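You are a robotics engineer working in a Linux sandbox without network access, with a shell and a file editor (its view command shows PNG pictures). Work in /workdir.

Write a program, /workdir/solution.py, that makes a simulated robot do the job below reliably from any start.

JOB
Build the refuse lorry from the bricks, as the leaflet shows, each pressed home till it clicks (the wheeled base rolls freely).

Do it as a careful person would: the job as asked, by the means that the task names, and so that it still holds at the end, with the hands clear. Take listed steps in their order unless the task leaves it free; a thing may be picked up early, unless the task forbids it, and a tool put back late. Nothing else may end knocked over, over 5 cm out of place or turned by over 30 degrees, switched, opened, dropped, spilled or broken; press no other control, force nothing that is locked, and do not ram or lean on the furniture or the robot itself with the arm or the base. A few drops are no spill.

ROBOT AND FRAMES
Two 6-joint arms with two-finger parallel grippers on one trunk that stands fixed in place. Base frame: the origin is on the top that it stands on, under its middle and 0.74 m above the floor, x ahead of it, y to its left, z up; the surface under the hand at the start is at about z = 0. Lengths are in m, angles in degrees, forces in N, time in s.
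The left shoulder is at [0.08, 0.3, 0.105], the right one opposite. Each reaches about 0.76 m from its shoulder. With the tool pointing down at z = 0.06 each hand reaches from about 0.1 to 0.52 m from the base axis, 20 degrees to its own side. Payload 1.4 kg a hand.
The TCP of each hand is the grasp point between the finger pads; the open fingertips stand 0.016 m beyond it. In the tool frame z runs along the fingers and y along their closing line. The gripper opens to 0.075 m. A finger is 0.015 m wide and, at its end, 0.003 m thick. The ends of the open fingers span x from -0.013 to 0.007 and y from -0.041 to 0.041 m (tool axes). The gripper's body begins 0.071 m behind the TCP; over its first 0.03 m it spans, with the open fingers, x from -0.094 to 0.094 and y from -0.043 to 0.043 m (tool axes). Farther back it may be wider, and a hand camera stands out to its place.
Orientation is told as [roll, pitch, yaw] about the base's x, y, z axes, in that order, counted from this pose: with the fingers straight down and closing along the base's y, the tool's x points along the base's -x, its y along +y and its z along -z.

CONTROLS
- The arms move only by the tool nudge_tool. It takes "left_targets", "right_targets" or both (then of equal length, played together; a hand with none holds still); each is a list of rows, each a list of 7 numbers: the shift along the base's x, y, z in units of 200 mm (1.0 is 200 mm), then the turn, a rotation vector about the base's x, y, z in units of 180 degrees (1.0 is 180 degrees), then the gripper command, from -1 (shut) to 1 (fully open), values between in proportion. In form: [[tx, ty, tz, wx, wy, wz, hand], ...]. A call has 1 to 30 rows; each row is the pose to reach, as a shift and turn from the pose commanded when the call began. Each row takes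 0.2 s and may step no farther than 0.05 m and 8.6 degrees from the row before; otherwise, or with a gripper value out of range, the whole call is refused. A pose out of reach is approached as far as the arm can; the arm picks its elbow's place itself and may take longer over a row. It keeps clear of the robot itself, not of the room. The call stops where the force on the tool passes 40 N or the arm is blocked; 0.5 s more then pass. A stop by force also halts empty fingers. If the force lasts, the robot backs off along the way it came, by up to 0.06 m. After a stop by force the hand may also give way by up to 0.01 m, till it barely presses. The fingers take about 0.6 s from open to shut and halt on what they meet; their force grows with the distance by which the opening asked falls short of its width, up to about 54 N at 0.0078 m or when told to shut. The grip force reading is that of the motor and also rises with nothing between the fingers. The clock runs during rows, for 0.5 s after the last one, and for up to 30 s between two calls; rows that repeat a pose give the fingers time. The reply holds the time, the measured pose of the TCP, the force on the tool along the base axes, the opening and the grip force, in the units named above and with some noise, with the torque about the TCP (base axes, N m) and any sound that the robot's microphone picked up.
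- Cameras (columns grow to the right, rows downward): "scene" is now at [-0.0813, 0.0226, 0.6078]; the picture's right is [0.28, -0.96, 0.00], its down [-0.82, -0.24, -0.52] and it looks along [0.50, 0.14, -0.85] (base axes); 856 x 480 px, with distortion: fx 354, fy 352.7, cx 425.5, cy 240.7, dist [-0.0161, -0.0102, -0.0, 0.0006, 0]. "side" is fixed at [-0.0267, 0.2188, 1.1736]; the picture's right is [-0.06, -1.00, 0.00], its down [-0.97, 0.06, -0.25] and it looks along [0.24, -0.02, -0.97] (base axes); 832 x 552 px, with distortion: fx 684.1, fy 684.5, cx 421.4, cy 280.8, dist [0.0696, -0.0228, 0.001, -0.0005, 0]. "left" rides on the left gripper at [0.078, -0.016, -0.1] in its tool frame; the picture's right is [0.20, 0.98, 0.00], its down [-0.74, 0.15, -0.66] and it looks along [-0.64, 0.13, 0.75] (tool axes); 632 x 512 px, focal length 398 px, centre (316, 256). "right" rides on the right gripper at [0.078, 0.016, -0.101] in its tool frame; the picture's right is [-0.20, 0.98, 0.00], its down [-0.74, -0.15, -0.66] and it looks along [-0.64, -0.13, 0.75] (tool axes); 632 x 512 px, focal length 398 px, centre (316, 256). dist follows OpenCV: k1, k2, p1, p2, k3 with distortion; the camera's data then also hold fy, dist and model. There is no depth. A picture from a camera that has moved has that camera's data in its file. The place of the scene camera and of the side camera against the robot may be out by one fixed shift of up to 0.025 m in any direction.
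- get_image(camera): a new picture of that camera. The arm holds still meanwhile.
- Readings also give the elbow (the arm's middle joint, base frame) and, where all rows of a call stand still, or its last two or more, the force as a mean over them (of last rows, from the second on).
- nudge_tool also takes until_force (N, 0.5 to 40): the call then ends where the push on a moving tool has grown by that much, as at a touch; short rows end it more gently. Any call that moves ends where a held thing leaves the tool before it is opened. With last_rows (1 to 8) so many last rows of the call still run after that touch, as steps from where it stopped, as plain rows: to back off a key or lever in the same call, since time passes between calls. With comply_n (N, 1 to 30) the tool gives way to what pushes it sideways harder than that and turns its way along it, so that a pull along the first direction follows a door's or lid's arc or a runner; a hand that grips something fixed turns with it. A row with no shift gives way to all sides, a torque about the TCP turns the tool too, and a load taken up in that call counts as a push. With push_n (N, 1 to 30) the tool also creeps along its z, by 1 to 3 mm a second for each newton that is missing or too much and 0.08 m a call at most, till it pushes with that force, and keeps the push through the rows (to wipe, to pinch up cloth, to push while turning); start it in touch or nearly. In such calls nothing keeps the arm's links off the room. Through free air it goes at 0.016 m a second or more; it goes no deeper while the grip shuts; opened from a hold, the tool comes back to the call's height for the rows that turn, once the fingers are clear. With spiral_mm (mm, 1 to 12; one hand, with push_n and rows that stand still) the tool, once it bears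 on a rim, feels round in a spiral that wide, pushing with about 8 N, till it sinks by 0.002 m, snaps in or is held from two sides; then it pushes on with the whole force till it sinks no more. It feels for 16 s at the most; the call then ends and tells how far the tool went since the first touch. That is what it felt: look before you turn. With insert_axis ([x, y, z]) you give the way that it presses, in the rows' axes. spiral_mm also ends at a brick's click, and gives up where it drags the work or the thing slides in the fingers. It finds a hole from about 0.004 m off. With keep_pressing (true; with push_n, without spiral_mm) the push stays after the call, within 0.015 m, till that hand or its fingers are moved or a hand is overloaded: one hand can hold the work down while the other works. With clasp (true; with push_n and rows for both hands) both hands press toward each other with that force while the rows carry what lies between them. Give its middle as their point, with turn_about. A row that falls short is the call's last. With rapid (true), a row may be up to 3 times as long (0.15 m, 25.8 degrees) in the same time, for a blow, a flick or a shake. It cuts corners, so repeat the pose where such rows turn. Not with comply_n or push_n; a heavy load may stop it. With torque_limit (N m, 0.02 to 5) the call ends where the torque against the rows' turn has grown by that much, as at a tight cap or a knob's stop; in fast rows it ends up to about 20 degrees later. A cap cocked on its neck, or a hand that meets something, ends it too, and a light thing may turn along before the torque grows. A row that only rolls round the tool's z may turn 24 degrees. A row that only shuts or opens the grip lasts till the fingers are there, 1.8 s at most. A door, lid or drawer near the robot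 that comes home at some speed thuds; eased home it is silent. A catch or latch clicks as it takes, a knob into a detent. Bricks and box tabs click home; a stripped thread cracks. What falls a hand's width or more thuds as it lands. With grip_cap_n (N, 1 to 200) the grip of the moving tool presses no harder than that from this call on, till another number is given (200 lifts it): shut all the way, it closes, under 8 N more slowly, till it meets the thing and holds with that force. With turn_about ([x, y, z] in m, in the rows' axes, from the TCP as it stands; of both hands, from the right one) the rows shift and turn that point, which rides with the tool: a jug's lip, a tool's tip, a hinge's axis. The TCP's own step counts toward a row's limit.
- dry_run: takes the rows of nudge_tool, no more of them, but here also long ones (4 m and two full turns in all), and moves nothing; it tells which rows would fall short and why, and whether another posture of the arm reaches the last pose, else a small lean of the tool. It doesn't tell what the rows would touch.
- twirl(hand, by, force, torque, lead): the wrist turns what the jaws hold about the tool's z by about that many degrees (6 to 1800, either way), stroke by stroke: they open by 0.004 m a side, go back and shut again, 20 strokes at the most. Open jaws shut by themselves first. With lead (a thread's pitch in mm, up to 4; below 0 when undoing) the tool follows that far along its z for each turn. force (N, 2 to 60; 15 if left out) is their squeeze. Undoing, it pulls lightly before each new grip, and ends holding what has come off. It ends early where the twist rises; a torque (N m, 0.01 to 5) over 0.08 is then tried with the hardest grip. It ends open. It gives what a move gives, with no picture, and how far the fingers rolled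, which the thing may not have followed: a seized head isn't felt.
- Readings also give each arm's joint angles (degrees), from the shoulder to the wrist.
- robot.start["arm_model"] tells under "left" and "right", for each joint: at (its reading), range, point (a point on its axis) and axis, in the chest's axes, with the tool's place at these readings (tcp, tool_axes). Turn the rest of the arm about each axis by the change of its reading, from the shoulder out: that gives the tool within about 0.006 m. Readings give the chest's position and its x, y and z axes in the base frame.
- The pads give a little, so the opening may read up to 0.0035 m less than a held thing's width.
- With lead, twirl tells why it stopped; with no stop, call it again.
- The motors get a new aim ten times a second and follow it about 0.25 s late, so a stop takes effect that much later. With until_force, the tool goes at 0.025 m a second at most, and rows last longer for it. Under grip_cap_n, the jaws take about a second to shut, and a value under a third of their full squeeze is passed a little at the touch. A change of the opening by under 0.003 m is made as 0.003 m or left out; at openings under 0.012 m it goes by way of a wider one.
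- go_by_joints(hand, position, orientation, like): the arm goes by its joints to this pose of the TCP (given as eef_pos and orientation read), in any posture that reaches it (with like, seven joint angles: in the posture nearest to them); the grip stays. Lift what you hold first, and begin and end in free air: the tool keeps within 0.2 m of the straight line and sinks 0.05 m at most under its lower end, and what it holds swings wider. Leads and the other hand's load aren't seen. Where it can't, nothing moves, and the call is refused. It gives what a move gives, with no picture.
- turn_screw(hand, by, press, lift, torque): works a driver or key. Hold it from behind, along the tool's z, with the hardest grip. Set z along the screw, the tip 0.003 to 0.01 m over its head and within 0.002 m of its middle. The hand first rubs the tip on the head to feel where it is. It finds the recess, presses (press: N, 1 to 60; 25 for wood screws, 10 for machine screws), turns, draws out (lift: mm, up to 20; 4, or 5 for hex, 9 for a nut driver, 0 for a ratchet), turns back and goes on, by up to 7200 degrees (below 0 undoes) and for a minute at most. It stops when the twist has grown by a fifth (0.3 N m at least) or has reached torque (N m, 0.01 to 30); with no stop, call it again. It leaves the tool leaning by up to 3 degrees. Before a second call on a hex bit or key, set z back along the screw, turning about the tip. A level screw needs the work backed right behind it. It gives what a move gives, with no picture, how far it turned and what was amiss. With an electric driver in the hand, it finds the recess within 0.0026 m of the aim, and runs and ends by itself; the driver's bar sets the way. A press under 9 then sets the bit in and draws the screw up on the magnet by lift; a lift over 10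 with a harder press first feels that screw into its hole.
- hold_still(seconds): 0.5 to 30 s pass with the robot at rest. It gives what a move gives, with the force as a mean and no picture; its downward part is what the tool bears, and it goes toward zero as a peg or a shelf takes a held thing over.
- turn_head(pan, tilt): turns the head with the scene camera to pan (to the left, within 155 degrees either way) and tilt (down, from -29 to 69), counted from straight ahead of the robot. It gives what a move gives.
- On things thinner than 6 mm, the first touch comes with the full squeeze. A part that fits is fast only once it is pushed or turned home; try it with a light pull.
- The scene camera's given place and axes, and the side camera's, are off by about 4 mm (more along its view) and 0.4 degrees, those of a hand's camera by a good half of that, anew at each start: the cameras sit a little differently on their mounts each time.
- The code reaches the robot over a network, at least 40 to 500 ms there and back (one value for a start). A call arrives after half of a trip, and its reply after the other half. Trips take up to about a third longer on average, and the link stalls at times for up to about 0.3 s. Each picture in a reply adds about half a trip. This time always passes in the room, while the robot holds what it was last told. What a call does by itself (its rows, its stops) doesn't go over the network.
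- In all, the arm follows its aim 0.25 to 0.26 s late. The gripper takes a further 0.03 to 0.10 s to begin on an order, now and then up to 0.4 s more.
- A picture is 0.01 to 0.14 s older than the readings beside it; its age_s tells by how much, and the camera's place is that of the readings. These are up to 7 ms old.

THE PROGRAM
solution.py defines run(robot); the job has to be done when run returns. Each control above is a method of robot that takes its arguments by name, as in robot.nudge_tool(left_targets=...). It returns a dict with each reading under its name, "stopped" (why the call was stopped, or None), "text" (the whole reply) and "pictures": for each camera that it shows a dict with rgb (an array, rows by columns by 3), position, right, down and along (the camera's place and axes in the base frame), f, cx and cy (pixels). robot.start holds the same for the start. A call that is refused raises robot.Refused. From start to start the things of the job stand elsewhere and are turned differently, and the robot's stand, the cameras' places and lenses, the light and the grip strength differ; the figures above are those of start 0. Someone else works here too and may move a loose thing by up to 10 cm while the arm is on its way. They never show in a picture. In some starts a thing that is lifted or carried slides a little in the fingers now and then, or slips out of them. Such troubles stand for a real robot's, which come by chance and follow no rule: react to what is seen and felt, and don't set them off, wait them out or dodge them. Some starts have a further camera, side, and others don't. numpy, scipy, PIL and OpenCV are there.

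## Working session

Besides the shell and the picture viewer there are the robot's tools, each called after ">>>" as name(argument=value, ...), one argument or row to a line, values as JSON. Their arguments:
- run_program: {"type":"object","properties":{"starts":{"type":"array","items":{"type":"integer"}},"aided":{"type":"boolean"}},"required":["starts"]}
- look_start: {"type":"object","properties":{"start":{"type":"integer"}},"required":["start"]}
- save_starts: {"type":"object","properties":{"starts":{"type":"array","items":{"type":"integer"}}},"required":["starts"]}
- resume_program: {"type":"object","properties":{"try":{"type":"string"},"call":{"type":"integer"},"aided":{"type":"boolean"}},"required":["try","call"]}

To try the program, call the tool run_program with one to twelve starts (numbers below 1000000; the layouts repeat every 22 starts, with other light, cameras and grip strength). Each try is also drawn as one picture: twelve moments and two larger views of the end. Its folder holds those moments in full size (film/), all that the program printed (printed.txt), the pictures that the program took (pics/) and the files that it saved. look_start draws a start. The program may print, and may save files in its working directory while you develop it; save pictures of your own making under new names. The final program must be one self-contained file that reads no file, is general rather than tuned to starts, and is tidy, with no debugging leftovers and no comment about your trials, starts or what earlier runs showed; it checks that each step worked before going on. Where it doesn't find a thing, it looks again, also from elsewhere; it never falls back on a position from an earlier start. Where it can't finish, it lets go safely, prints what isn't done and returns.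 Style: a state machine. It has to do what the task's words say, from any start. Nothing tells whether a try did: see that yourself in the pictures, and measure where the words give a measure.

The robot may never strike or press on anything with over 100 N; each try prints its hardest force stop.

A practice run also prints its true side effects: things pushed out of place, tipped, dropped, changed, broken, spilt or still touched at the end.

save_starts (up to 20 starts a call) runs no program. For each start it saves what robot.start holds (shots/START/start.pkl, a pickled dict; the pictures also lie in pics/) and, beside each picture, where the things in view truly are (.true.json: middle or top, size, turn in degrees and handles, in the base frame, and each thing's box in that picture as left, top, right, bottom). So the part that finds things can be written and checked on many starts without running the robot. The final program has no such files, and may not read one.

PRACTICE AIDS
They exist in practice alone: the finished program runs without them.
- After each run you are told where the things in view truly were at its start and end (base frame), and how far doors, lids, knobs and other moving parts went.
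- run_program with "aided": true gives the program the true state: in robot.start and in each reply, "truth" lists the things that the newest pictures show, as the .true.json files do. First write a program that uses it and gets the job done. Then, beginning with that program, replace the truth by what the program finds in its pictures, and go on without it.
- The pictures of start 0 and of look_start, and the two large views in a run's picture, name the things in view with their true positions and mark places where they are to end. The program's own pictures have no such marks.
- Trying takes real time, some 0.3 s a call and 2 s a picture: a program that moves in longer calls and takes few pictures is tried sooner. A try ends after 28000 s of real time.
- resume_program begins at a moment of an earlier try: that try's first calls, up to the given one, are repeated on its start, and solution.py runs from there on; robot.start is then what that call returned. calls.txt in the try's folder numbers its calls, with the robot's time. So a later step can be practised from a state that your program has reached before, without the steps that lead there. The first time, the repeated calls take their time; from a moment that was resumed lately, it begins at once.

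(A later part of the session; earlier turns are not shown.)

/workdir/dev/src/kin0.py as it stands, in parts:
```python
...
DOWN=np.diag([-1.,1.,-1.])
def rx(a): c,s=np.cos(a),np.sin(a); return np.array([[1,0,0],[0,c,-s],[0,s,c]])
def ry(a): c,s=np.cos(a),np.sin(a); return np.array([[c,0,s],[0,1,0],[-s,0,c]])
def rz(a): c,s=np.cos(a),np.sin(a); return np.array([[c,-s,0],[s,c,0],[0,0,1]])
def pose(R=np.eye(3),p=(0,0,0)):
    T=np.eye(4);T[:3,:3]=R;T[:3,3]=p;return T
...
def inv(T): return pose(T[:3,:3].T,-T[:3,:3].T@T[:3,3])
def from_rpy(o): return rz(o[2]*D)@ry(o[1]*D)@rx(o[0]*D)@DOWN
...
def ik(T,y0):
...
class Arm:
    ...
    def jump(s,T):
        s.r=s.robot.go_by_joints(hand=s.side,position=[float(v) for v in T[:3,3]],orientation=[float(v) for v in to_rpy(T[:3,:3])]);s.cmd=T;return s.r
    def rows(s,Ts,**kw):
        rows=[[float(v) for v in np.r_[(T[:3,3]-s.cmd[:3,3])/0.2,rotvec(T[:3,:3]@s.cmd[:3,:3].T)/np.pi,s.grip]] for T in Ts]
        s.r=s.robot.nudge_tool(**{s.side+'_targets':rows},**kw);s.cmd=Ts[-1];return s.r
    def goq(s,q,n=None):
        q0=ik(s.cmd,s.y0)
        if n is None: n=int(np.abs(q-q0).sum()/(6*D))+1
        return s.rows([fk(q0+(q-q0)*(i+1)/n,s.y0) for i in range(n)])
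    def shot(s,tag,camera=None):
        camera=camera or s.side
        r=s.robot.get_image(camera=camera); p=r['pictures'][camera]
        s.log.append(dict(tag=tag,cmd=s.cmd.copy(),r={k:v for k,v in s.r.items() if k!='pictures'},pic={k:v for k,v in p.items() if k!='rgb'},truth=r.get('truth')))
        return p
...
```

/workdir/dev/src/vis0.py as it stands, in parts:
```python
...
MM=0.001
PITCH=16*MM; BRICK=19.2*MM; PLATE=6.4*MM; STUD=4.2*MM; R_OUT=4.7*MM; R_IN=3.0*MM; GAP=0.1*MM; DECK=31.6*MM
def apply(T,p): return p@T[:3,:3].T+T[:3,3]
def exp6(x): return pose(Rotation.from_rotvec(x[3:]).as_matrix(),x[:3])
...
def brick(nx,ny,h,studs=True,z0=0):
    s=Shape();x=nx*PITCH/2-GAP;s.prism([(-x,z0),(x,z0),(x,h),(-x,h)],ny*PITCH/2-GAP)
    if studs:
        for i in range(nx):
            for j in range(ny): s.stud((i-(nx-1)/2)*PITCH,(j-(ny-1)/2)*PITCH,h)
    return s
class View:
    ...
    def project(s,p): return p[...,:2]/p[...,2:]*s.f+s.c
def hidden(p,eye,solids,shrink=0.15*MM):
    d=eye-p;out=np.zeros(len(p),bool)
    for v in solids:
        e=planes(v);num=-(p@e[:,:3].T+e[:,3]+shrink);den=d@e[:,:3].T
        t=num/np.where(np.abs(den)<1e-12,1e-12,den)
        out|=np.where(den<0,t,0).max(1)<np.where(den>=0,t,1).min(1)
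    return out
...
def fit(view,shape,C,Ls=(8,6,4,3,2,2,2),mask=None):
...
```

View /workdir/dev/t.png

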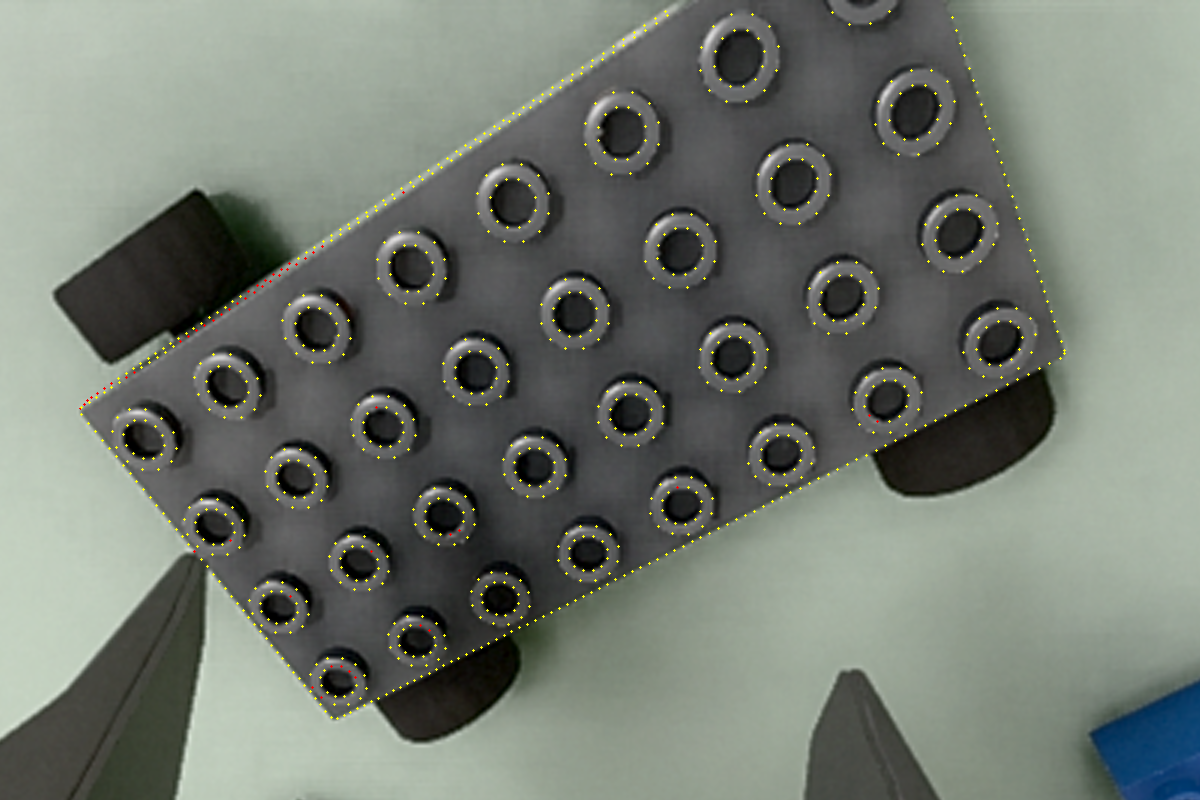

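```bash
cd /workdir; cat dev/src/kin0.py > solution.py; cat >> solution.py <<'E'
LO=np.array([-148,-85,-86,-86,-86,-116])*D; HI=np.array([148,115,80,86,86,116])*D
def ok(q):
    return q is not None and (q>LO).all() and (q<HI).all() and q[3]>-86*D
def run(robot):
    a=Arm(robot,'left'); rng=np.random.default_rng(1)
    b=robot.start['truth'][0]; c=np.array(b['centre'])+[0,0,0.015]
    az=np.arctan2(c[1]-0.3,c[0]-0.06)
    n=0
    while n<45:
        R=rz(az)@ry(rng.uniform(-35,15)*D)@rx(rng.uniform(-25,25)*D)@rz(rng.uniform(-110,110)*D)@DOWN
        d=rng.uniform(0.05,0.14)
        p=c-R@np.array([0.078-0.5*(0.1+d),0,d])
        T=pose(R,p);q=ik(T,0.3)
        if not ok(q) or p[2]<0.085 or p[0]>0.45 or (T@[0.09,0,-0.1,1])[2]<0.1 or (T@[-0.09,0,-0.1,1])[0]>0.53: continue
        try:
            a.goq(q)
        except robot.Refused as e:
            print('ref',e); continue
        if a.r['stopped'] or 'out of reach' in a.r['text']: print(a.r['text']); a.jump(T)
        a.shot(('view',n)); n+=1
    a.jump(pose(rz(-70*D)@ry(-10*D)@DOWN,[0.19,-0.02,0.14]))
    for g in (1,0.72,0.4,0.1,-0.15,-0.55,-1):
        a.grip=g; a.rows([a.cmd]*4); a.shot(('gap',g))
    a.grip=1
    robot.turn_head(pan=0,tilt=40)
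    for tw in (0,90,-90):
        try:
            a.jump(pose(rz(-70*D)@ry(-75*D)@rz(tw*D)@DOWN,[0.2,-0.08,0.40])); a.rows([a.cmd]*3)
        except robot.Refused as e: print(e)
        a.shot(('grip',tw),'scene')
    pickle.dump(a.log,open('log.pkl','wb'))
E
```

```text
(no output)
```

>>> run_program(
  starts=[0,8,3],
  aided=true,
)

```text
start 0: the program crashed; ended at 103 s after 66 calls; force stops 0; side effects: none; picture: runs/006_start0/film.png
truly, at the start (base frame, m): dark grey wheeled base middle [0.351, 0.19, 0.018], turned 114.0 degrees; green two-by-four brick middle [0.255, 0.603, 0.012], turned -91.0 degrees; green two-by-four brick middle [0.35, 0.018, 0.012], turned -77.0 degrees; black two-by-four building plate middle [0.113, -0.093, 0.005], turned 135.0 degrees; black two-by-four building plate middle [0.42, -0.242, 0.005], turned 108.0 degrees; orange two-by-four brick middle [0.206, 0.135, 0.012], turned 98.0 degrees; white two-by-four building plate middle [0.195, 0.364, 0.005], turned -78.0 degrees; white two-by-four building plate middle [0.387, 0.694, 0.005], turned 111.0 degrees; green two-by-four brick middle [0.462, 0.745, 0.012], turned 119.0 degrees; green two-by-four brick middle [0.476, 0.385, 0.012], turned 104.0 degrees; green two-by-four sloped brick middle [0.48, 0.112, 0.012], turned -131.0 degrees; green two-by-four brick middle [0.07, 0.169, 0.012], turned 23.0 degrees; orange one-by-four brick middle [0.496, 0.55, 0.012], turned 103.0 degrees; orange one-by-four brick middle [0.127, 0.642, 0.012], turned -109.0 degrees; white one-by-four window frame middle [0.322, 0.515, 0.021], turned -163.0 degrees; grey two-by-four building tile middle [0.493, 0.196, 0.003], turned 122.0 degrees
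truly, at the end (base frame, m): dark grey wheeled base middle [0.351, 0.19, 0.018], turned 114.0 degrees; green two-by-four brick middle [0.255, 0.603, 0.012], turned -91.0 degrees; green two-by-four brick middle [0.35, 0.018, 0.012], turned -77.0 degrees; black two-by-four building plate middle [0.113, -0.093, 0.005], turned 135.0 degrees; black two-by-four building plate middle [0.42, -0.242, 0.005], turned 108.0 degrees; orange two-by-four brick middle [0.206, 0.135, 0.012], turned 98.0 degrees; white two-by-four building plate middle [0.195, 0.364, 0.005], turned -78.0 degrees; white two-by-four building plate middle [0.387, 0.694, 0.005], turned 111.0 degrees; green two-by-four brick middle [0.462, 0.745, 0.012], turned 119.0 degrees; green two-by-four brick middle [0.476, 0.385, 0.012], turned 104.0 degrees; green two-by-four sloped brick middle [0.48, 0.112, 0.012], turned -131.0 degrees; green two-by-four brick middle [0.07, 0.169, 0.012], turned 23.0 degrees; orange one-by-four brick middle [0.496, 0.55, 0.012], turned 103.0 degrees; orange one-by-four brick middle [0.127, 0.642, 0.012], turned -109.0 degrees; white one-by-four window frame middle [0.322, 0.515, 0.021], turned -163.0 degrees; grey two-by-four building tile middle [0.493, 0.196, 0.003], turned 122.0 degrees
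s must be a list of 1 to 30 entries
ref the rows must be a list of 1 to 30 entries
ref the rows must be a list of 1 to 30 entries
ref the rows must be a list of 1 to 30 entries
ref the rows must be a list of 1 to 30 entries
ref the rows must be a list of 1 to 30 entries
ref the rows must be a list of 1 to 30 entries
ref the rows must be a list of 1 to 30 entries
ref the rows must be a list of 1 to 30 entries
ref the rows must be a list of 1 to 30 entries
ref the rows must be a list of 1 to 30 entries
ref the rows must be a list of 1 to 30 entries
t: 102.8
left_eef_pos: [0.3209, 0.1925, 0.1488]
left_orientation: [4.2, 3.9, -1.6]
left_contact_force: [-1.3, 1.3, -0.2]
left_moment: [-0.04, 0.0, -0.02]
left_finger_gap: 0.075
left_finger_force: 0.1
left_joint angles: [21.0, 16.3, 0.0, 81.4, 87.4, 92.7, 19.4]
left_elbow: [0.148, 0.266, 0.3581]
left hand out of reach, approached as far as the arm can: row 18 (row 18: joint 4 at its end (1 is at the shoulder); short by 0.004 m and 4.0 degrees)
right_eef_pos: [0.3981, -0.2945, 0.1251]
right_orientation: [0.8, 0.5, -0.3]
right_contact_force: [0.4, 0.5, -0.4]
right_moment: [0.03, 0.02, 0.0]
right_finger_gap: 0.075
right_finger_force: 0.1
right_joint angles: [0.5, 25.4, 0.0, 73.5, 81.6, 89.2, 0.7]
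right_elbow: [0.193, -0.299, 0.3439]
left joints allow a turn about the tool's z of: [140.0, -100.0]
chest position: [0.0, -0.0, 0.1049]
chest axes: [[1.0, 0.0, 0.0], [0.0, 1.0, 0.0], [0.0, 0.0, 1.0]]
head pan, tilt: [16.0, 58.6]
Traceback (most recent call last):
  File "solution.py", line 71, in run
    if a.r['stopped'] or 'out of reach' in a.r['text']: print(a.r['text']); a.jump(T)
                                                                            ~~~~~~^^^
  File "solution.py", line 38, in jump
    s.r=s.robot.go_by_joints(hand=s.side,position=[float(v) for v in T[:3,3]],orientation=[float(v) for v in to_rpy(T[:3,:3])]);s.cmd=T;return s.r
        ~~~~~~~~~~~~~~~~~~~~^^^^^^^^^^^^^^^^^^^^^^^^^^^^^^^^^^^^^^^^^^^^^^^^^^^^^^^^^^^^^^^^^^^^^^^^^^^^^^^^^^^^^^^^^^^^^^^^^^^
Refused: it found no way there; nothing moved

start 8: the program crashed; ended at 9 s after 8 calls; force stops 0; side effects: none; picture: runs/006_start8/film.png
truly, at the start (base frame, m): dark grey wheeled base middle [0.312, 0.183, 0.018], turned -84.0 degrees; green two-by-four brick middle [0.269, 0.365, 0.012], turned 37.0 degrees; green two-by-four brick middle [0.419, 0.178, 0.012], turned -63.0 degrees; black two-by-four building plate middle [0.174, 0.113, 0.005], turned 4.0 degrees; black two-by-four building plate middle [0.28, -0.131, 0.005], turned 144.0 degrees; orange two-by-four brick middle [0.417, 0.063, 0.012], turned 42.0 degrees; white two-by-four building plate middle [0.592, 0.463, 0.005], turned 133.0 degrees; white two-by-four building plate middle [0.196, 0.31, 0.005], turned -89.0 degrees; green two-by-four brick middle [0.414, 0.295, 0.012], turned -25.0 degrees; green two-by-four brick middle [0.245, 0.691, 0.012], turned -128.0 degrees; green two-by-four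 sloped brick middle [0.172, 0.212, 0.012], turned -127.0 degrees; green two-by-four brick middle [0.21, -0.232, 0.012], turned -96.0 degrees; orange one-by-four brick middle [0.103, 0.558, 0.012], turned 35.0 degrees; orange one-by-four brick middle [0.142, 0.41, 0.012], turned 27.0 degrees; white one-by-four window frame middle [0.202, 0.569, 0.021], turned 55.0 degrees; grey two-by-four building tile middle [0.226, 0.459, 0.003], turned -159.0 degrees
truly, at the end (base frame, m): dark grey wheeled base middle [0.312, 0.183, 0.018], turned -84.0 degrees; green two-by-four brick middle [0.269, 0.365, 0.012], turned 37.0 degrees; green two-by-four brick middle [0.419, 0.178, 0.012], turned -63.0 degrees; black two-by-four building plate middle [0.174, 0.113, 0.005], turned 4.0 degrees; black two-by-four building plate middle [0.28, -0.131, 0.005], turned 144.0 degrees; orange two-by-four brick middle [0.417, 0.063, 0.012], turned 42.0 degrees; white two-by-four building plate middle [0.592, 0.463, 0.005], turned 133.0 degrees; white two-by-four building plate middle [0.196, 0.31, 0.005], turned -89.0 degrees; green two-by-four brick middle [0.414, 0.295, 0.012], turned -25.0 degrees; green two-by-four brick middle [0.245, 0.691, 0.012], turned -128.0 degrees; green two-by-four sloped brick middle [0.172, 0.212, 0.012], turned -127.0 degrees; green two-by-four brick middle [0.21, -0.232, 0.012], turned -96.0 degrees; orange one-by-four brick middle [0.103, 0.558, 0.012], turned 35.0 degrees; orange one-by-four brick middle [0.142, 0.41, 0.012], turned 27.0 degrees; white one-by-four window frame middle [0.202, 0.569, 0.021], turned 55.0 degrees; grey two-by-four building tile middle [0.226, 0.459, 0.003], turned -159.0 degrees
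ref the rows must be a list of 1 to 30 entries
ref the rows must be a list of 1 to 30 entries
ref the rows must be a list of 1 to 30 entries
ref the rows must be a list of 1 to 30 entries
t: 9.2
left_eef_pos: [0.2895, 0.2221, 0.1632]
left_orientation: [-12.6, 1.8, -22.0]
left_contact_force: [-2.6, 0.8, -1.5]
left_moment: [0.0, -0.02, 0.01]
left_finger_gap: 0.075
left_finger_force: 0.1
left_joint angles: [12.2, 6.6, 0.0, 90.2, 87.2, 77.9, -10.0]
left_elbow: [0.109, 0.2889, 0.3669]
left hand out of reach, approached as far as the arm can: row 17 (row 17: joint 4 at its end (1 is at the shoulder); short by 0.003 m and 2.0 degrees)
right_eef_pos: [0.3977, -0.2949, 0.1225]
right_orientation: [0.5, 1.2, -0.2]
right_contact_force: [-1.2, -1.1, 0.3]
right_moment: [0.02, 0.0, 0.02]
right_finger_gap: 0.075
right_finger_force: 0.1
right_joint angles: [0.5, 25.9, 0.0, 73.6, 81.8, 89.4, 0.7]
right_elbow: [0.195, -0.2989, 0.3432]
left joints allow a turn about the tool's z of: [90.0, -120.0]
chest position: [0.0001, -0.0, 0.1049]
chest axes: [[1.0, 0.0, 0.0], [0.0, 1.0, 0.0], [0.0, 0.0, 1.0]]
head pan, tilt: [24.3, 56.7]
Traceback (most recent call last):
  File "solution.py", line 71, in run
    if a.r['stopped'] or 'out of reach' in a.r['text']: print(a.r['text']); a.jump(T)
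                                                                            ~~~~~~^^^
  File "solution.py", line 38, in jump
    s.r=s.robot.go_by_joints(hand=s.side,position=[float(v) for v in T[:3,3]],orientation=[float(v) for v in to_rpy(T[:3,:3])]);s.cmd=T;return s.r
        ~~~~~~~~~~~~~~~~~~~~^^^^^^^^^^^^^^^^^^^^^^^^^^^^^^^^^^^^^^^^^^^^^^^^^^^^^^^^^^^^^^^^^^^^^^^^^^^^^^^^^^^^^^^^^^^^^^^^^^^
Refused: it found no way there; nothing moved

start 3: the program ran to its end; ended at 291 s after 155 calls; force stops 0; side effects: none; picture: runs/006_start3/film.png
truly, at the start (base frame, m): dark grey wheeled base middle [0.338, 0.219, 0.018], turned 156.0 degrees; green two-by-four brick middle [0.278, 0.4, 0.012], turned 142.0 degrees; green two-by-four brick middle [0.321, -0.02, 0.012], turned -172.0 degrees; black two-by-four building plate middle [0.161, -0.142, 0.005], turned -177.0 degrees; black two-by-four building plate middle [0.398, 0.056, 0.005], turned 168.0 degrees; orange two-by-four brick middle [0.25, -0.117, 0.012], turned 105.0 degrees; white two-by-four building plate middle [0.254, 0.542, 0.005], turned -111.0 degrees; white two-by-four building plate middle [0.141, 0.41, 0.005], turned 4.0 degrees; green two-by-four brick middle [0.175, 0.667, 0.012], turned 179.0 degrees; green two-by-four brick middle [0.162, 0.245, 0.012], turned -62.0 degrees; green two-by-four sloped brick middle [0.181, 0.129, 0.012], turned -19.0 degrees; green two-by-four brick middle [0.1, 0.143, 0.012], turned 104.0 degrees; orange one-by-four brick middle [0.346, 0.492, 0.012], turned 178.0 degrees; orange one-by-four brick middle [0.152, 0.489, 0.012], turned -10.0 degrees; white one-by-four window frame middle [0.537, 0.47, 0.021], turned -94.0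 degrees; grey two-by-four building tile middle [0.475, 0.597, 0.003], turned 45.0 degrees
truly, at the end (base frame, m): dark grey wheeled base middle [0.338, 0.219, 0.018], turned 156.0 degrees; green two-by-four brick middle [0.278, 0.4, 0.012], turned 142.0 degrees; green two-by-four brick middle [0.321, -0.02, 0.012], turned -172.0 degrees; black two-by-four building plate middle [0.161, -0.142, 0.005], turned -177.0 degrees; black two-by-four building plate middle [0.398, 0.056, 0.005], turned 168.0 degrees; orange two-by-four brick middle [0.25, -0.117, 0.012], turned 105.0 degrees; white two-by-four building plate middle [0.254, 0.542, 0.005], turned -111.0 degrees; white two-by-four building plate middle [0.141, 0.41, 0.005], turned 4.0 degrees; green two-by-four brick middle [0.175, 0.667, 0.012], turned 179.0 degrees; green two-by-four brick middle [0.162, 0.245, 0.012], turned -62.0 degrees; green two-by-four sloped brick middle [0.181, 0.129, 0.012], turned -19.0 degrees; green two-by-four brick middle [0.1, 0.143, 0.012], turned 104.0 degrees; orange one-by-four brick middle [0.346, 0.492, 0.012], turned 178.0 degrees; orange one-by-four brick middle [0.152, 0.489, 0.012], turned -10.0 degrees; white one-by-four window frame middle [0.537, 0.47, 0.021], turned -94.0 degrees; grey two-by-four building tile middle [0.475, 0.597, 0.003], turned 45.0 degrees
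ref the rows must be a list of 1 to 30 entries
ref the rows must be a list of 1 to 30 entries
ref the rows must be a list of 1 to 30 entries
ref the rows must be a list of 1 to 30 entries
ref the rows must be a list of 1 to 30 entries
ref the rows must be a list of 1 to 30 entries
ref the rows must be a list of 1 to 30 entries
ref the rows must be a list of 1 to 30 entries
ref the rows must be a list of 1 to 30 entries
ref the rows must be a list of 1 to 30 entries
ref the rows must be a list of 1 to 30 entries
ref the rows must be a list of 1 to 30 entries
ref the rows must be a list of 1 to 30 entries
ref the rows must be a list of 1 to 30 entries
ref the rows must be a list of 1 to 30 entries
ref the rows must be a list of 1 to 30 entries
ref the rows must be a list of 1 to 30 entries
ref the rows must be a list of 1 to 30 entries
ref the rows must be a list of 1 to 30 entries
ref the rows must be a list of 1 to 30 entries
ref the rows must be a list of 1 to 30 entries
ref the rows must be a list of 1 to 30 entries
ref the rows must be a list of 1 to 30 entries
ref the rows must be a list of 1 to 30 entries
ref the rows must be a list of 1 to 30 entries
ref the rows must be a list of 1 to 30 entries
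ref the rows must be a list of 1 to 30 entries
ref the rows must be a list of 1 to 30 entries
ref the rows must be a list of 1 to 30 entries
ref the rows must be a list of 1 to 30 entries
ref the rows must be a list of 1 to 30 entries
ref the rows must be a list of 1 to 30 entries
ref the rows must be a list of 1 to 30 entries
ref the rows must be a list of 1 to 30 entries
ref the rows must be a list of 1 to 30 entries
ref the rows must be a list of 1 to 30 entries
ref the rows must be a list of 1 to 30 entries
ref the rows must be a list of 1 to 30 entries
ref the rows must be a list of 1 to 30 entries
ref the rows must be a list of 1 to 30 entries
```

```bash
cd /workdir; python3 - <<'E'
import cv2,numpy as np,glob
fs=sorted(glob.glob('runs/006_start3/pics/*_scene.png'))[1:]
ims=[(255*(cv2.imread(f)/255.)**0.6).astype(np.uint8)[60:480,150:750] for f in fs]
cv2.imwrite('dev/t.png',np.hstack(ims))
fs=sorted(glob.glob('runs/006_start3/pics/*_left.png'))[-7:]
print(fs)
ims=[(255*(cv2.imread(f)/255.)**0.6).astype(np.uint8) for f in fs]
cv2.imwrite('dev/t2.png',np.vstack([np.hstack([ims[0],ims[2]]),np.hstack([ims[4],ims[6]])]))
E
```

```text
['runs/006_start3/pics/121_left.png', 'runs/006_start3/pics/123_left.png', 'runs/006_start3/pics/125_left.png', 'runs/006_start3/pics/127_left.png', 'runs/006_start3/pics/130_left.png', 'runs/006_start3/pics/132_left.png', 'runs/006_start3/pics/134_left.png']
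```

View /workdir/dev/t.png

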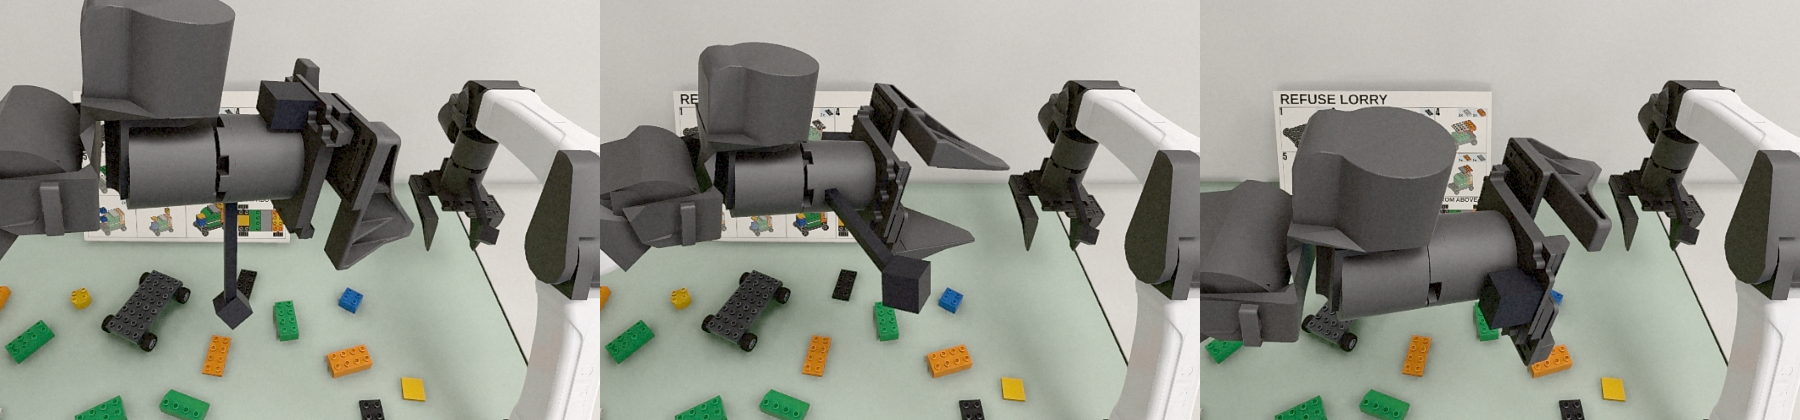

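View /workdir/dev/t2.png

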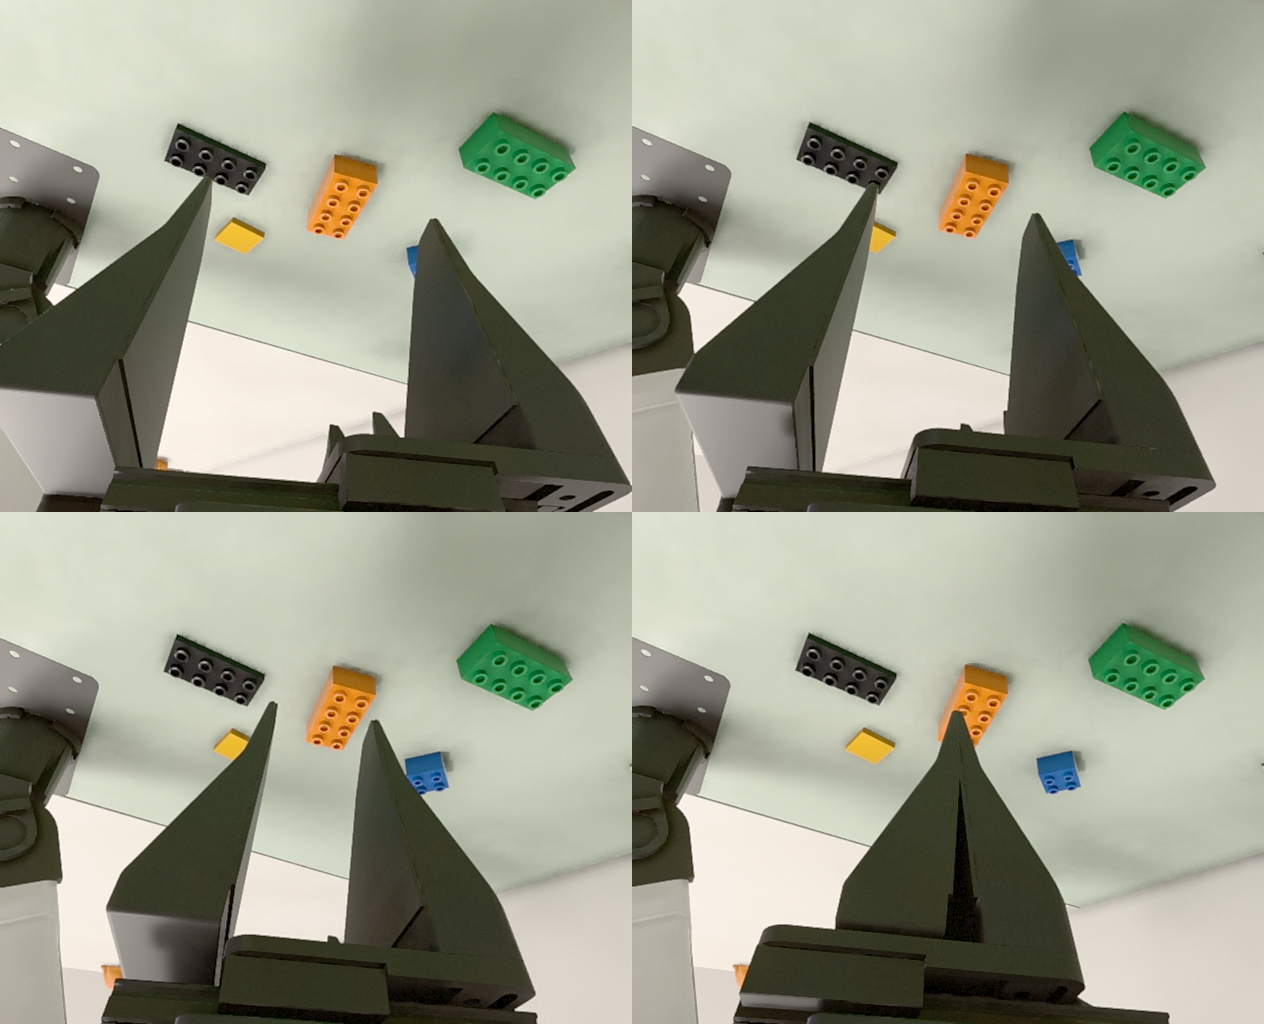

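```bash
cd /workdir/dev; cat > /tmp/t.py <<'E'
import sys; sys.path[:0]=['/workdir/dev/src','/workdir/dev']
from kin0 import *; from vis0 import *; import util,glob,time
np.set_printoptions(precision=1,suppress=True,linewidth=200)
L=pickle.load(open('../runs/006_start3/log.pkl','rb'))
G=[e for e in L if e['tag'][0]=='gap']
gaps=[e['r']['left_finger_gap'] for e in G];print(gaps,[e['r']['left_finger_force'] for e in G])
def rd(e): return pose(from_rpy(e['r']['left_orientation']),e['r']['left_eef_pos'])
Ms=[]
for e in L:
    if e['tag'][0] in('view','gap'):
        p=e['pic'];C=pose(np.c_[p['right'],p['down'],p['along']],p['position']);Ms.append(inv(rd(e))@C)
M=np.mean(Ms,0);print(M*1000)
f=397.5
def tri(sign,obs):
    A=np.zeros((3,3));b=np.zeros(3);R=[]
    for k,u,v in obs:
        d=M[:3,:3]@[(u-315.5)/f,(v-255.5)/f,1];d/=np.linalg.norm(d);o=M[:3,3]-[0,sign*gaps[k]/2,0];P=np.eye(3)-np.outer(d,d);A+=P;b+=P@o;R.append((P,o))
    x=np.linalg.solve(A,b);return x*1000,np.array([np.linalg.norm(P@(x-o)) for P,o in R])*1000
print('tipL',tri(-1,[(0,208,175),(2,243,183),(4,273,190),(6,324,199)]))
print('tipR',tri(1,[(0,435,219),(2,403,213),(4,374,208),(6,328,199)]))
print('padL',tri(-1,[(0,121,359),(2,179,366),(4,233,373)]))
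print('outL',tri(-1,[(2,46,388),(4,107,397),(6,204,408)]))
print('cornerL',tri(-1,[(0,96,397),(2,161,403),(4,220,408)]))
print('kneeL',tri(-1,[(0,166,228),(2,206,234),(4,242,241),(6,305,251)]))
print('kneeR',tri(1,[(0,470,272),(2,435,268),(4,402,262),(6,348,254)]))
print('backR',tri(1,[(0,419,248),(2,390,243),(4,363,238)]))
print('padR',tri(1,[(0,514,405),(2,468,401),(4,424,395)]))
print('outR',tri(1,[(0,574,386),(2,534,382),(4,492,378),(6,426,372)]))
print('rootR',tri(1,[(0,406,436),(2,375,432),(4,346,428)]))
E
python3 /tmp/t.py; python3 - <<'E'
import cv2,numpy as np
im=cv2.imread('/workdir/runs/006_start3/pics/121_left.png');im=(255*(im/255.)**0.5).astype(np.uint8)
im2=cv2.imread('/workdir/runs/006_start3/pics/134_left.png');im2=(255*(im2/255.)**0.5).astype(np.uint8)
a=[im[165:265,150:250],im[205:305,390:490],im2[185:285,275:375]]
cv2.imwrite('/workdir/dev/t.png',cv2.resize(np.hstack(a),None,fx=4,fy=4,interpolation=cv2.INTER_CUBIC))
E
```

```text
[0.0749, 0.065, 0.0531, 0.041, 0.032, 0.017, 0.0] [0.1, 0.0, 0.0, 0.1, 0.1, 0.1, 44.5]
[[ 203.1 -738.1 -643.4   78.7]
 [ 979.1  153.   133.6  -16.3]
 [  -0.2 -657.1  753.8 -100.7]
 [   0.     0.     0.  1000. ]]
tipL (array([9.5, 0.7, 9.8]), array([0.7, 0.3, 0.7, 0.5]))
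tipR (array([ 8.8,  2.2, 10. ]), array([0.3, 0.3, 0.1, 0.3]))
padL (array([  7.1,  -2.3, -56.3]), array([0.1, 0. , 0.1]))
outL (array([  9.4, -22.3, -65.1]), array([0.4, 0.3, 0.3]))
cornerL (array([  7.8,  -3.4, -64.4]), array([0.1, 0.1, 0.1]))
kneeL (array([  8.2,  -5.2, -16.7]), array([0.5, 0.2, 0.9, 0.5]))
kneeR (array([  7.9,   7.9, -14.8]), array([0.3, 0.2, 0.2, 0.1]))
backR (array([-5.6,  2.5, 11.4]), array([0.2, 0.2, 0.2]))
padR (array([  5.4,   6.9, -55.6]), array([0.1, 0.2, 0.1]))
outR (array([  7.2,  23.9, -50.2]), array([0.4, 0.2, 0.1, 0.5]))
rootR (array([-49.2,   4.6, -37.9]), array([0.3, 0.2, 0.4]))
```

View /workdir/dev/t.png

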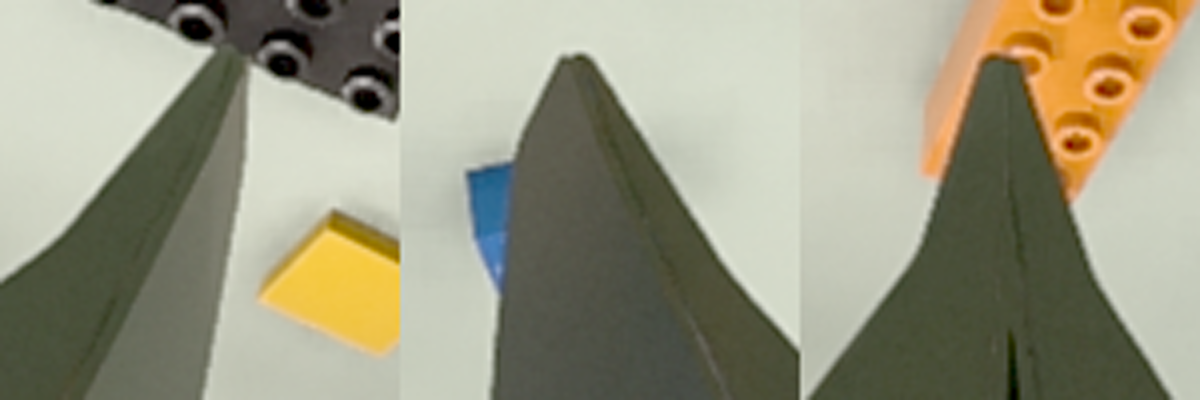

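```bash
cd /workdir
python3 - <<'E'
import cv2,numpy as np,json
T=[]
for s in range(24):
  for c in ('left','right'):
    im=cv2.imread(f'shots/{s}/pics/000_{c}.png');j=json.load(open(f'shots/{s}/pics/000_{c}.json'))
    g=im.astype(np.float32).mean(2);d=g-cv2.GaussianBlur(g,(0,0),2)
    dark=cv2.erode((g<50).astype(np.uint8),np.ones((11,11)))>0;br=cv2.erode((g>70).astype(np.uint8),np.ones((11,11)))>0
    if c=='left': print(s,j['f'],j.get('dist'),im.shape,'bright',np.median(g[br]).round(),'noise',(1.48*np.median(np.abs(d[dark]))).round(1),(1.48*np.median(np.abs(d[br]))).round(1),end=' | ')
    else: print(j['f'],np.median(g[br]).round(),(1.48*np.median(np.abs(d[dark]))).round(1),(1.48*np.median(np.abs(d[br]))).round(1))
    if c=='left': T.append(cv2.resize(im[:384],(316,192),interpolation=cv2.INTER_AREA))
cv2.imwrite('dev/t.png',np.vstack([np.hstack(T[i:i+5]) for i in range(0,20,5)]))
E
```

```text
0 397.5 None (512, 632, 3) bright 159.0 noise 1.1 0.9 | 397.5 129.0 1.0 0.8
1 397.5 None (512, 632, 3) bright 150.0 noise 1.8 1.5 | 397.5 165.0 0.9 0.7
2 397.5 None (512, 632, 3) bright 182.0 noise 0.8 0.8 | 397.5 138.0 1.4 1.1
3 397.5 None (512, 632, 3) bright 154.0 noise 0.8 0.8 | 397.5 144.0 0.8 0.7
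4 397.5 None (512, 632, 3) bright 176.0 noise 1.2 1.4 | 397.5 160.0 1.1 0.9
5 397.5 None (512, 632, 3) bright 141.0 noise 2.1 1.8 | 397.5 137.0 0.9 0.7
6 397.5 None (512, 632, 3) bright 193.0 noise 1.7 1.6 | 397.5 156.0 1.0 0.9
7 397.5 None (512, 632, 3) bright 142.0 noise 1.7 1.5 | 397.5 150.0 1.9 1.6
8 397.5 None (512, 632, 3) bright 153.0 noise 1.1 1.0 | 397.5 142.0 1.1 0.9
9 397.5 None (512, 632, 3) bright 157.0 noise 2.5 2.4 | 397.5 132.0 1.3 1.1
10 397.5 None (512, 632, 3) bright 151.0 noise 1.1 1.1 | 397.5 161.0 0.8 0.6
11 397.5 None (512, 632, 3) bright 159.0 noise 2.4 2.3 | 397.5 110.0 0.9 0.7
12 397.5 None (512, 632, 3) bright 157.0 noise 1.4 1.2 | 397.5 180.0 2.2 2.1
13 397.5 None (512, 632, 3) bright 179.0 noise 2.3 2.2 | 397.5 145.0 1.5 1.2
14 397.5 None (512, 632, 3) bright 162.0 noise 1.3 1.1 | 397.5 144.0 1.8 1.5
15 397.5 None (512, 632, 3) bright 157.0 noise 1.4 1.3 | 397.5 174.0 0.8 0.8
16 397.5 None (512, 632, 3) bright 169.0 noise 0.8 0.8 | 397.5 130.0 1.1 0.9
17 397.5 None (512, 632, 3) bright 168.0 noise 1.4 1.4 | 397.5 126.0 1.0 0.8
18 397.5 None (512, 632, 3) bright 180.0 noise 1.1 1.0 | 397.5 179.0 0.8 0.7
19 397.5 None (512, 632, 3) bright 146.0 noise 1.2 1.1 | 397.5 185.0 1.0 0.9
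20 397.5 None (512, 632, 3) bright 191.0 noise 1.1 1.1 | 397.5 142.0 1.3 1.1
21 397.5 None (512, 632, 3) bright 165.0 noise 1.5 1.5 | 397.5 165.0 2.0 1.7
22 397.5 None (512, 632, 3) bright 167.0 noise 1.3 1.2 | 397.5 142.0 1.5 1.2
23 397.5 None (512, 632, 3) bright 176.0 noise 1.3 1.2 | 397.5 125.0 1.6 1.4
```

View /workdir/dev/t.png

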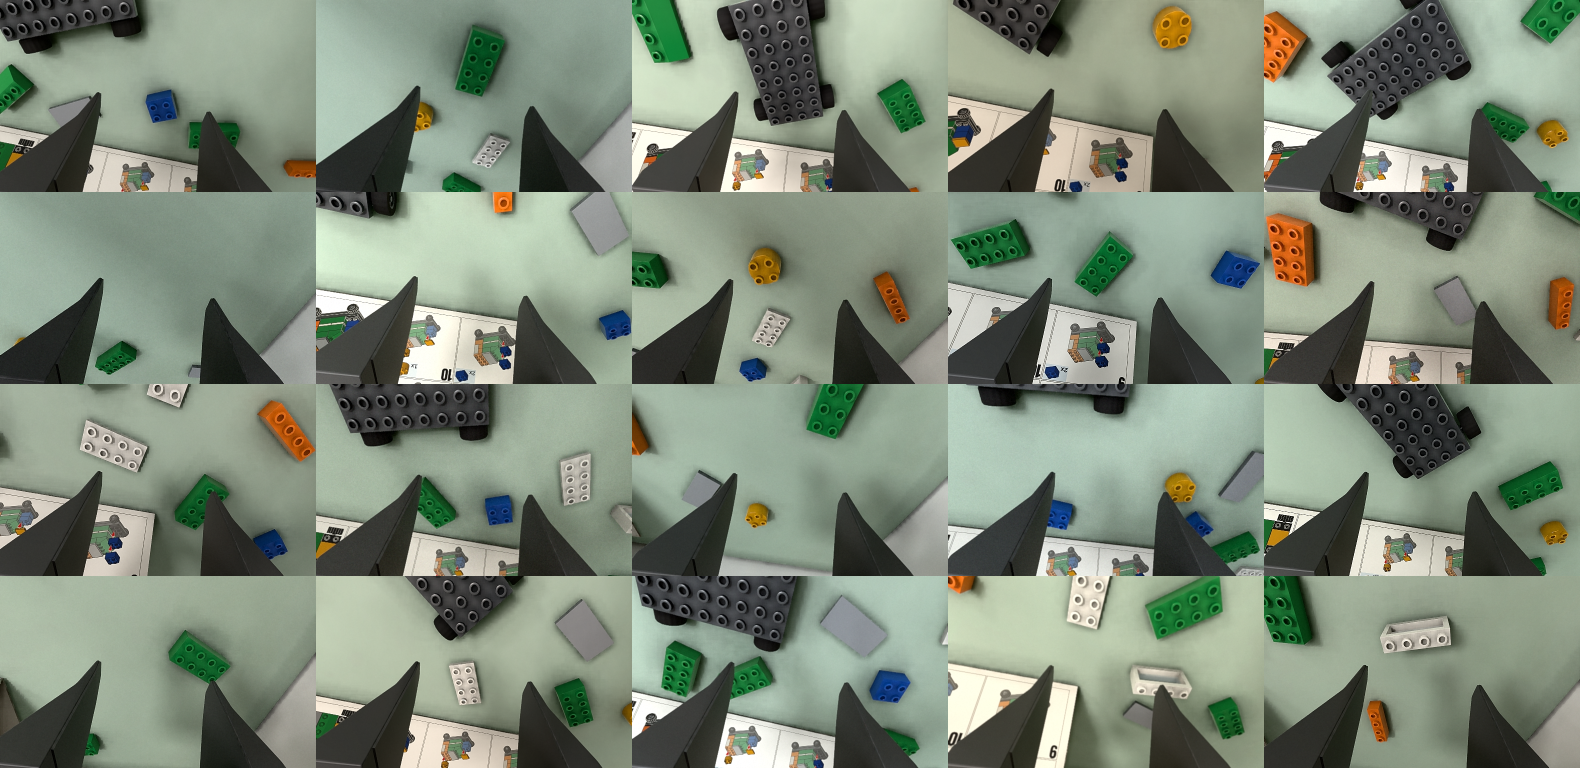

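```bash
cd /workdir/dev; sed -i 's/R_IN=3.0\*MM/R_IN=2.8*MM/; s/+14)$/+25)/' src/vis0.py; cat >> src/vis0.py <<'E'
def maps(view):
    if not hasattr(view,'m'):
        gx=cv2.Sobel(view.log,-1,1,0)/8;gy=cv2.Sobel(view.log,-1,0,1)/8
        xx,xy,yy=(gx*gx).sum(2),(gx*gy).sum(2),(gy*gy).sum(2);e=xx+yy
        s=e/(e+0.04**2)/(e+1e-9);c2,s2=(xx-yy)*s,2*xy*s;s=s*e
        M=[]
        for k in range(8):
            m=np.maximum(c2*np.float32(np.cos(k*np.pi/4))+s2*np.float32(np.sin(k*np.pi/4))-0.3*s,0)/0.7
            m=cv2.resize(cv2.dilate(m,np.ones((3,3))),None,fx=.5,fy=.5,interpolation=cv2.INTER_AREA)
            M.append(np.pad(m,100))
        view.m=np.array(M,np.float32)
    return view.m
def slide(view,shape,C,R,mask=None,N=400):
    M=maps(view);eye=inv(C)[:3,3];k=np.flatnonzero(~hidden(shape.p,eye,shape.solids));k=k[np.linspace(0,len(k)-1,min(N,len(k))).astype(int)]
    P=apply(C,shape.p[k]);uv=view.project(P);tt=view.project(P+shape.t[k]@C[:3,:3].T*1e-4)-uv
    b=np.round(np.arctan2(tt[:,0],-tt[:,1])/(np.pi/8)).astype(int)%8
    ij=np.round((uv-.5)/2).astype(int)+100-R;acc=np.zeros((2*R+1,2*R+1),np.float32)
    for bb,(u,v) in zip(b,ij):
        if u>=0 and v>=0 and u+2*R<M.shape[2] and v+2*R<M.shape[1]: acc+=M[bb,v:v+2*R+1,u:u+2*R+1]
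    v,u=np.unravel_index(acc.argmax(),acc.shape)
    c=uv.mean(0);a=np.r_[(c-view.c)/view.f,1];b=np.r_[(c+2*np.array([u-R,v-R])-view.c)/view.f,1]
    ax=np.cross(a,b)/np.linalg.norm(a)/np.linalg.norm(b)
    return acc.max()/len(k),exp6(np.r_[0,0,0,ax])@C
E
cat > /tmp/t.py <<'E'
import sys; sys.path[:0]=['/workdir/dev/src','/workdir/dev']
from kin0 import *; from vis0 import *; import util,glob,time
np.set_printoptions(precision=1,suppress=True,linewidth=200)
L=pickle.load(open('../runs/006_start3/log.pkl','rb'))
fs=sorted(glob.glob('../runs/006_start3/pics/*_left.png'))[1:46]
base=brick(8,4,0,z0=-6.4*MM);W0=pose(rz(156*D),[0.338,0.219,DECK]);out=[];t=time.time()
for f,e in zip(fs,L):
    v=View(util.cam(f));C0=inv(v.T)@W0
    c=[slide(v,base,C0@pose(rz(a*D),[0,0,z*MM]),30) for a in (-4,0,4) for z in (-10,-5,0,5,10)]
    c.sort(key=lambda x:-x[0]);best=None
    for s,C in c[:5]:
        C,info=fit(v,base,C);q=(info['w']*(np.abs(info['r'])<1)).sum()
        if best is None or q>best[0]: best=q,C,info
    q,C,info=best;W=inv(W0)@v.T@C;good=q/len(info['w'])
    print(e['tag'][1],W[:3,3]*1000,Rotation.from_matrix(W[:3,:3]).as_euler('xyz',degrees=True),len(info['w']),good.round(2),end=' | ' if len(out)%2==0 else '\n')
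    out.append((v.T,C,info['H'],good,e))
print(time.time()-t);pickle.dump(out,open('views.pkl','wb'))
E
python3 /tmp/t.py
```

```text
0 [ 5.3 -6.1 -0.6] [-0.6 -4.2 -2.7] 1074 0.93 | 1 [ 4.  -6.6 -2.8] [-0.4 -3.4 -2.4] 1043 0.9
2 [ 0.4 -2.7 -5. ] [-0.6 -2.2 -2.8] 1153 0.8 | 3 [3.6 2.2 1.3] [ 2.4 -1.4 -2.5] 1161 0.81
4 [ 3.5 -5.2  2.4] [ 0.1 -4.1 -2.5] 1023 0.95 | 5 [10. -4. -1.] [ 0.5 -3.8 -2.2] 1115 0.83
6 [5.6 3.4 2.1] [ 2.  -1.1 -2.6] 1116 0.91 | 7 [4.9 4.5 6.6] [ 2.5 -0.7 -2.1] 1024 0.93
8 [ 5.4  3.1 -1.4] [ 1.1 -1.5 -3.2] 1161 0.86 | 9 [-0.8  2.   0. ] [ 1.  -0.2 -2.4] 1161 0.77
10 [6.  0.2 3. ] [ 1.7 -1.8 -2.9] 996 0.94 | 11 [ 1.9 -0.3  3.5] [ 2.3 -1.6 -2.7] 1046 0.77
12 [-0.2 -0.4 -2.4] [ 0.4 -1.9 -3.2] 1161 0.82 | 13 [ 2.8  0.  -3.9] [ 0.3 -1.7 -2.7] 1161 0.81
14 [ 0.5 -3.7 -4.6] [-1.  -2.6 -3. ] 1127 0.84 | 15 [ 5.6 -4.1 -1.6] [-0.1 -3.5 -2.8] 1069 0.9
16 [ 2.9 -4.9 -3.4] [-0.8 -3.8 -2.8] 1074 0.89 | 17 [ 2.6  1.1 -5.2] [-0.1 -1.9 -2.9] 1161 0.78
18 [ 4.9  2.8 -0.8] [ 1.1 -1.8 -2.8] 1161 0.83 | 19 [ 3.6  0.2 -0. ] [ 1.1 -1.9 -3. ] 1076 0.88
20 [4.5 1.6 0.1] [ 1.5 -2.1 -3. ] 1161 0.82 | 21 [8.9 3.2 1.9] [ 1.7 -2.6 -2.8] 1115 0.86
22 [ 6.6  4.4 -0.8] [ 1.4 -1.7 -2.8] 1116 0.88 | 23 [ 8.1 -1.9  3.9] [ 1.5 -3.3 -2.9] 1091 0.85
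24 [ 7.3 -2.5 -1.1] [ 0.5 -3.4 -2.9] 1161 0.83 | 25 [ 2.5  4.5 -4. ] [ 0.4 -0.7 -2.6] 1161 0.82
26 [ 1.6 -5.2 -3.2] [-0.9 -3.4 -2.9] 1056 0.86 | 27 [-0.7  2.2 -3.7] [-0.  -0.9 -2.6] 1161 0.75
28 [-0.1  2.3 -5.6] [-0.4 -1.7 -3. ] 1161 0.77 | 29 [ 0.8  0.2 -3. ] [ 0.2 -1.6 -3.1] 1161 0.81
30 [ 2.  -3.9 -1.7] [-0.5 -3.4 -3.1] 1145 0.9 | 31 [-1.6  1.8 -2.5] [ 0.  -0.4 -2.5] 1161 0.78
32 [ 1.2  1.1 -0.3] [ 1.6 -1.8 -2.9] 1117 0.79 | 33 [ 1.6 -2.8  1.8] [ 1.1 -3.  -2.8] 1091 0.79
34 [-0.2 -3.8 -2.3] [-0.7 -3.5 -2.9] 1161 0.91 | 35 [ 6.2 -1.2 -4.7] [ 0.3 -2.7 -2.8] 1161 0.81
36 [ 6.7  4.2 -5.2] [ 0.7 -2.6 -2.8] 1115 0.86 | 37 [5.8 7.3 4.1] [ 1.8 -1.  -2.4] 1116 0.89
38 [ 5.7 -0.8 -2. ] [ 0.5 -2.4 -3.2] 1148 0.85 | 39 [ 4.8 -4.7 -5.8] [-1.  -3.5 -2.8] 1074 0.87
40 [ 1.8  0.2 -1.7] [ 0.8 -1.8 -2.9] 1161 0.8 | 41 [ 3.6 -2.7  2.3] [ 1.2 -3.4 -2.8] 1106 0.8
42 [ 5.3 -4.  -2.8] [-0.  -2.9 -2.6] 1075 0.89 | 43 [ 4.   0.6 -4.8] [ 0.2 -1.6 -2.8] 1149 0.84
44 [ 4.4 -1.4 -5.6] [-0.5 -2.5 -3.1] 1069 0.85 | 5.799657583236694
```

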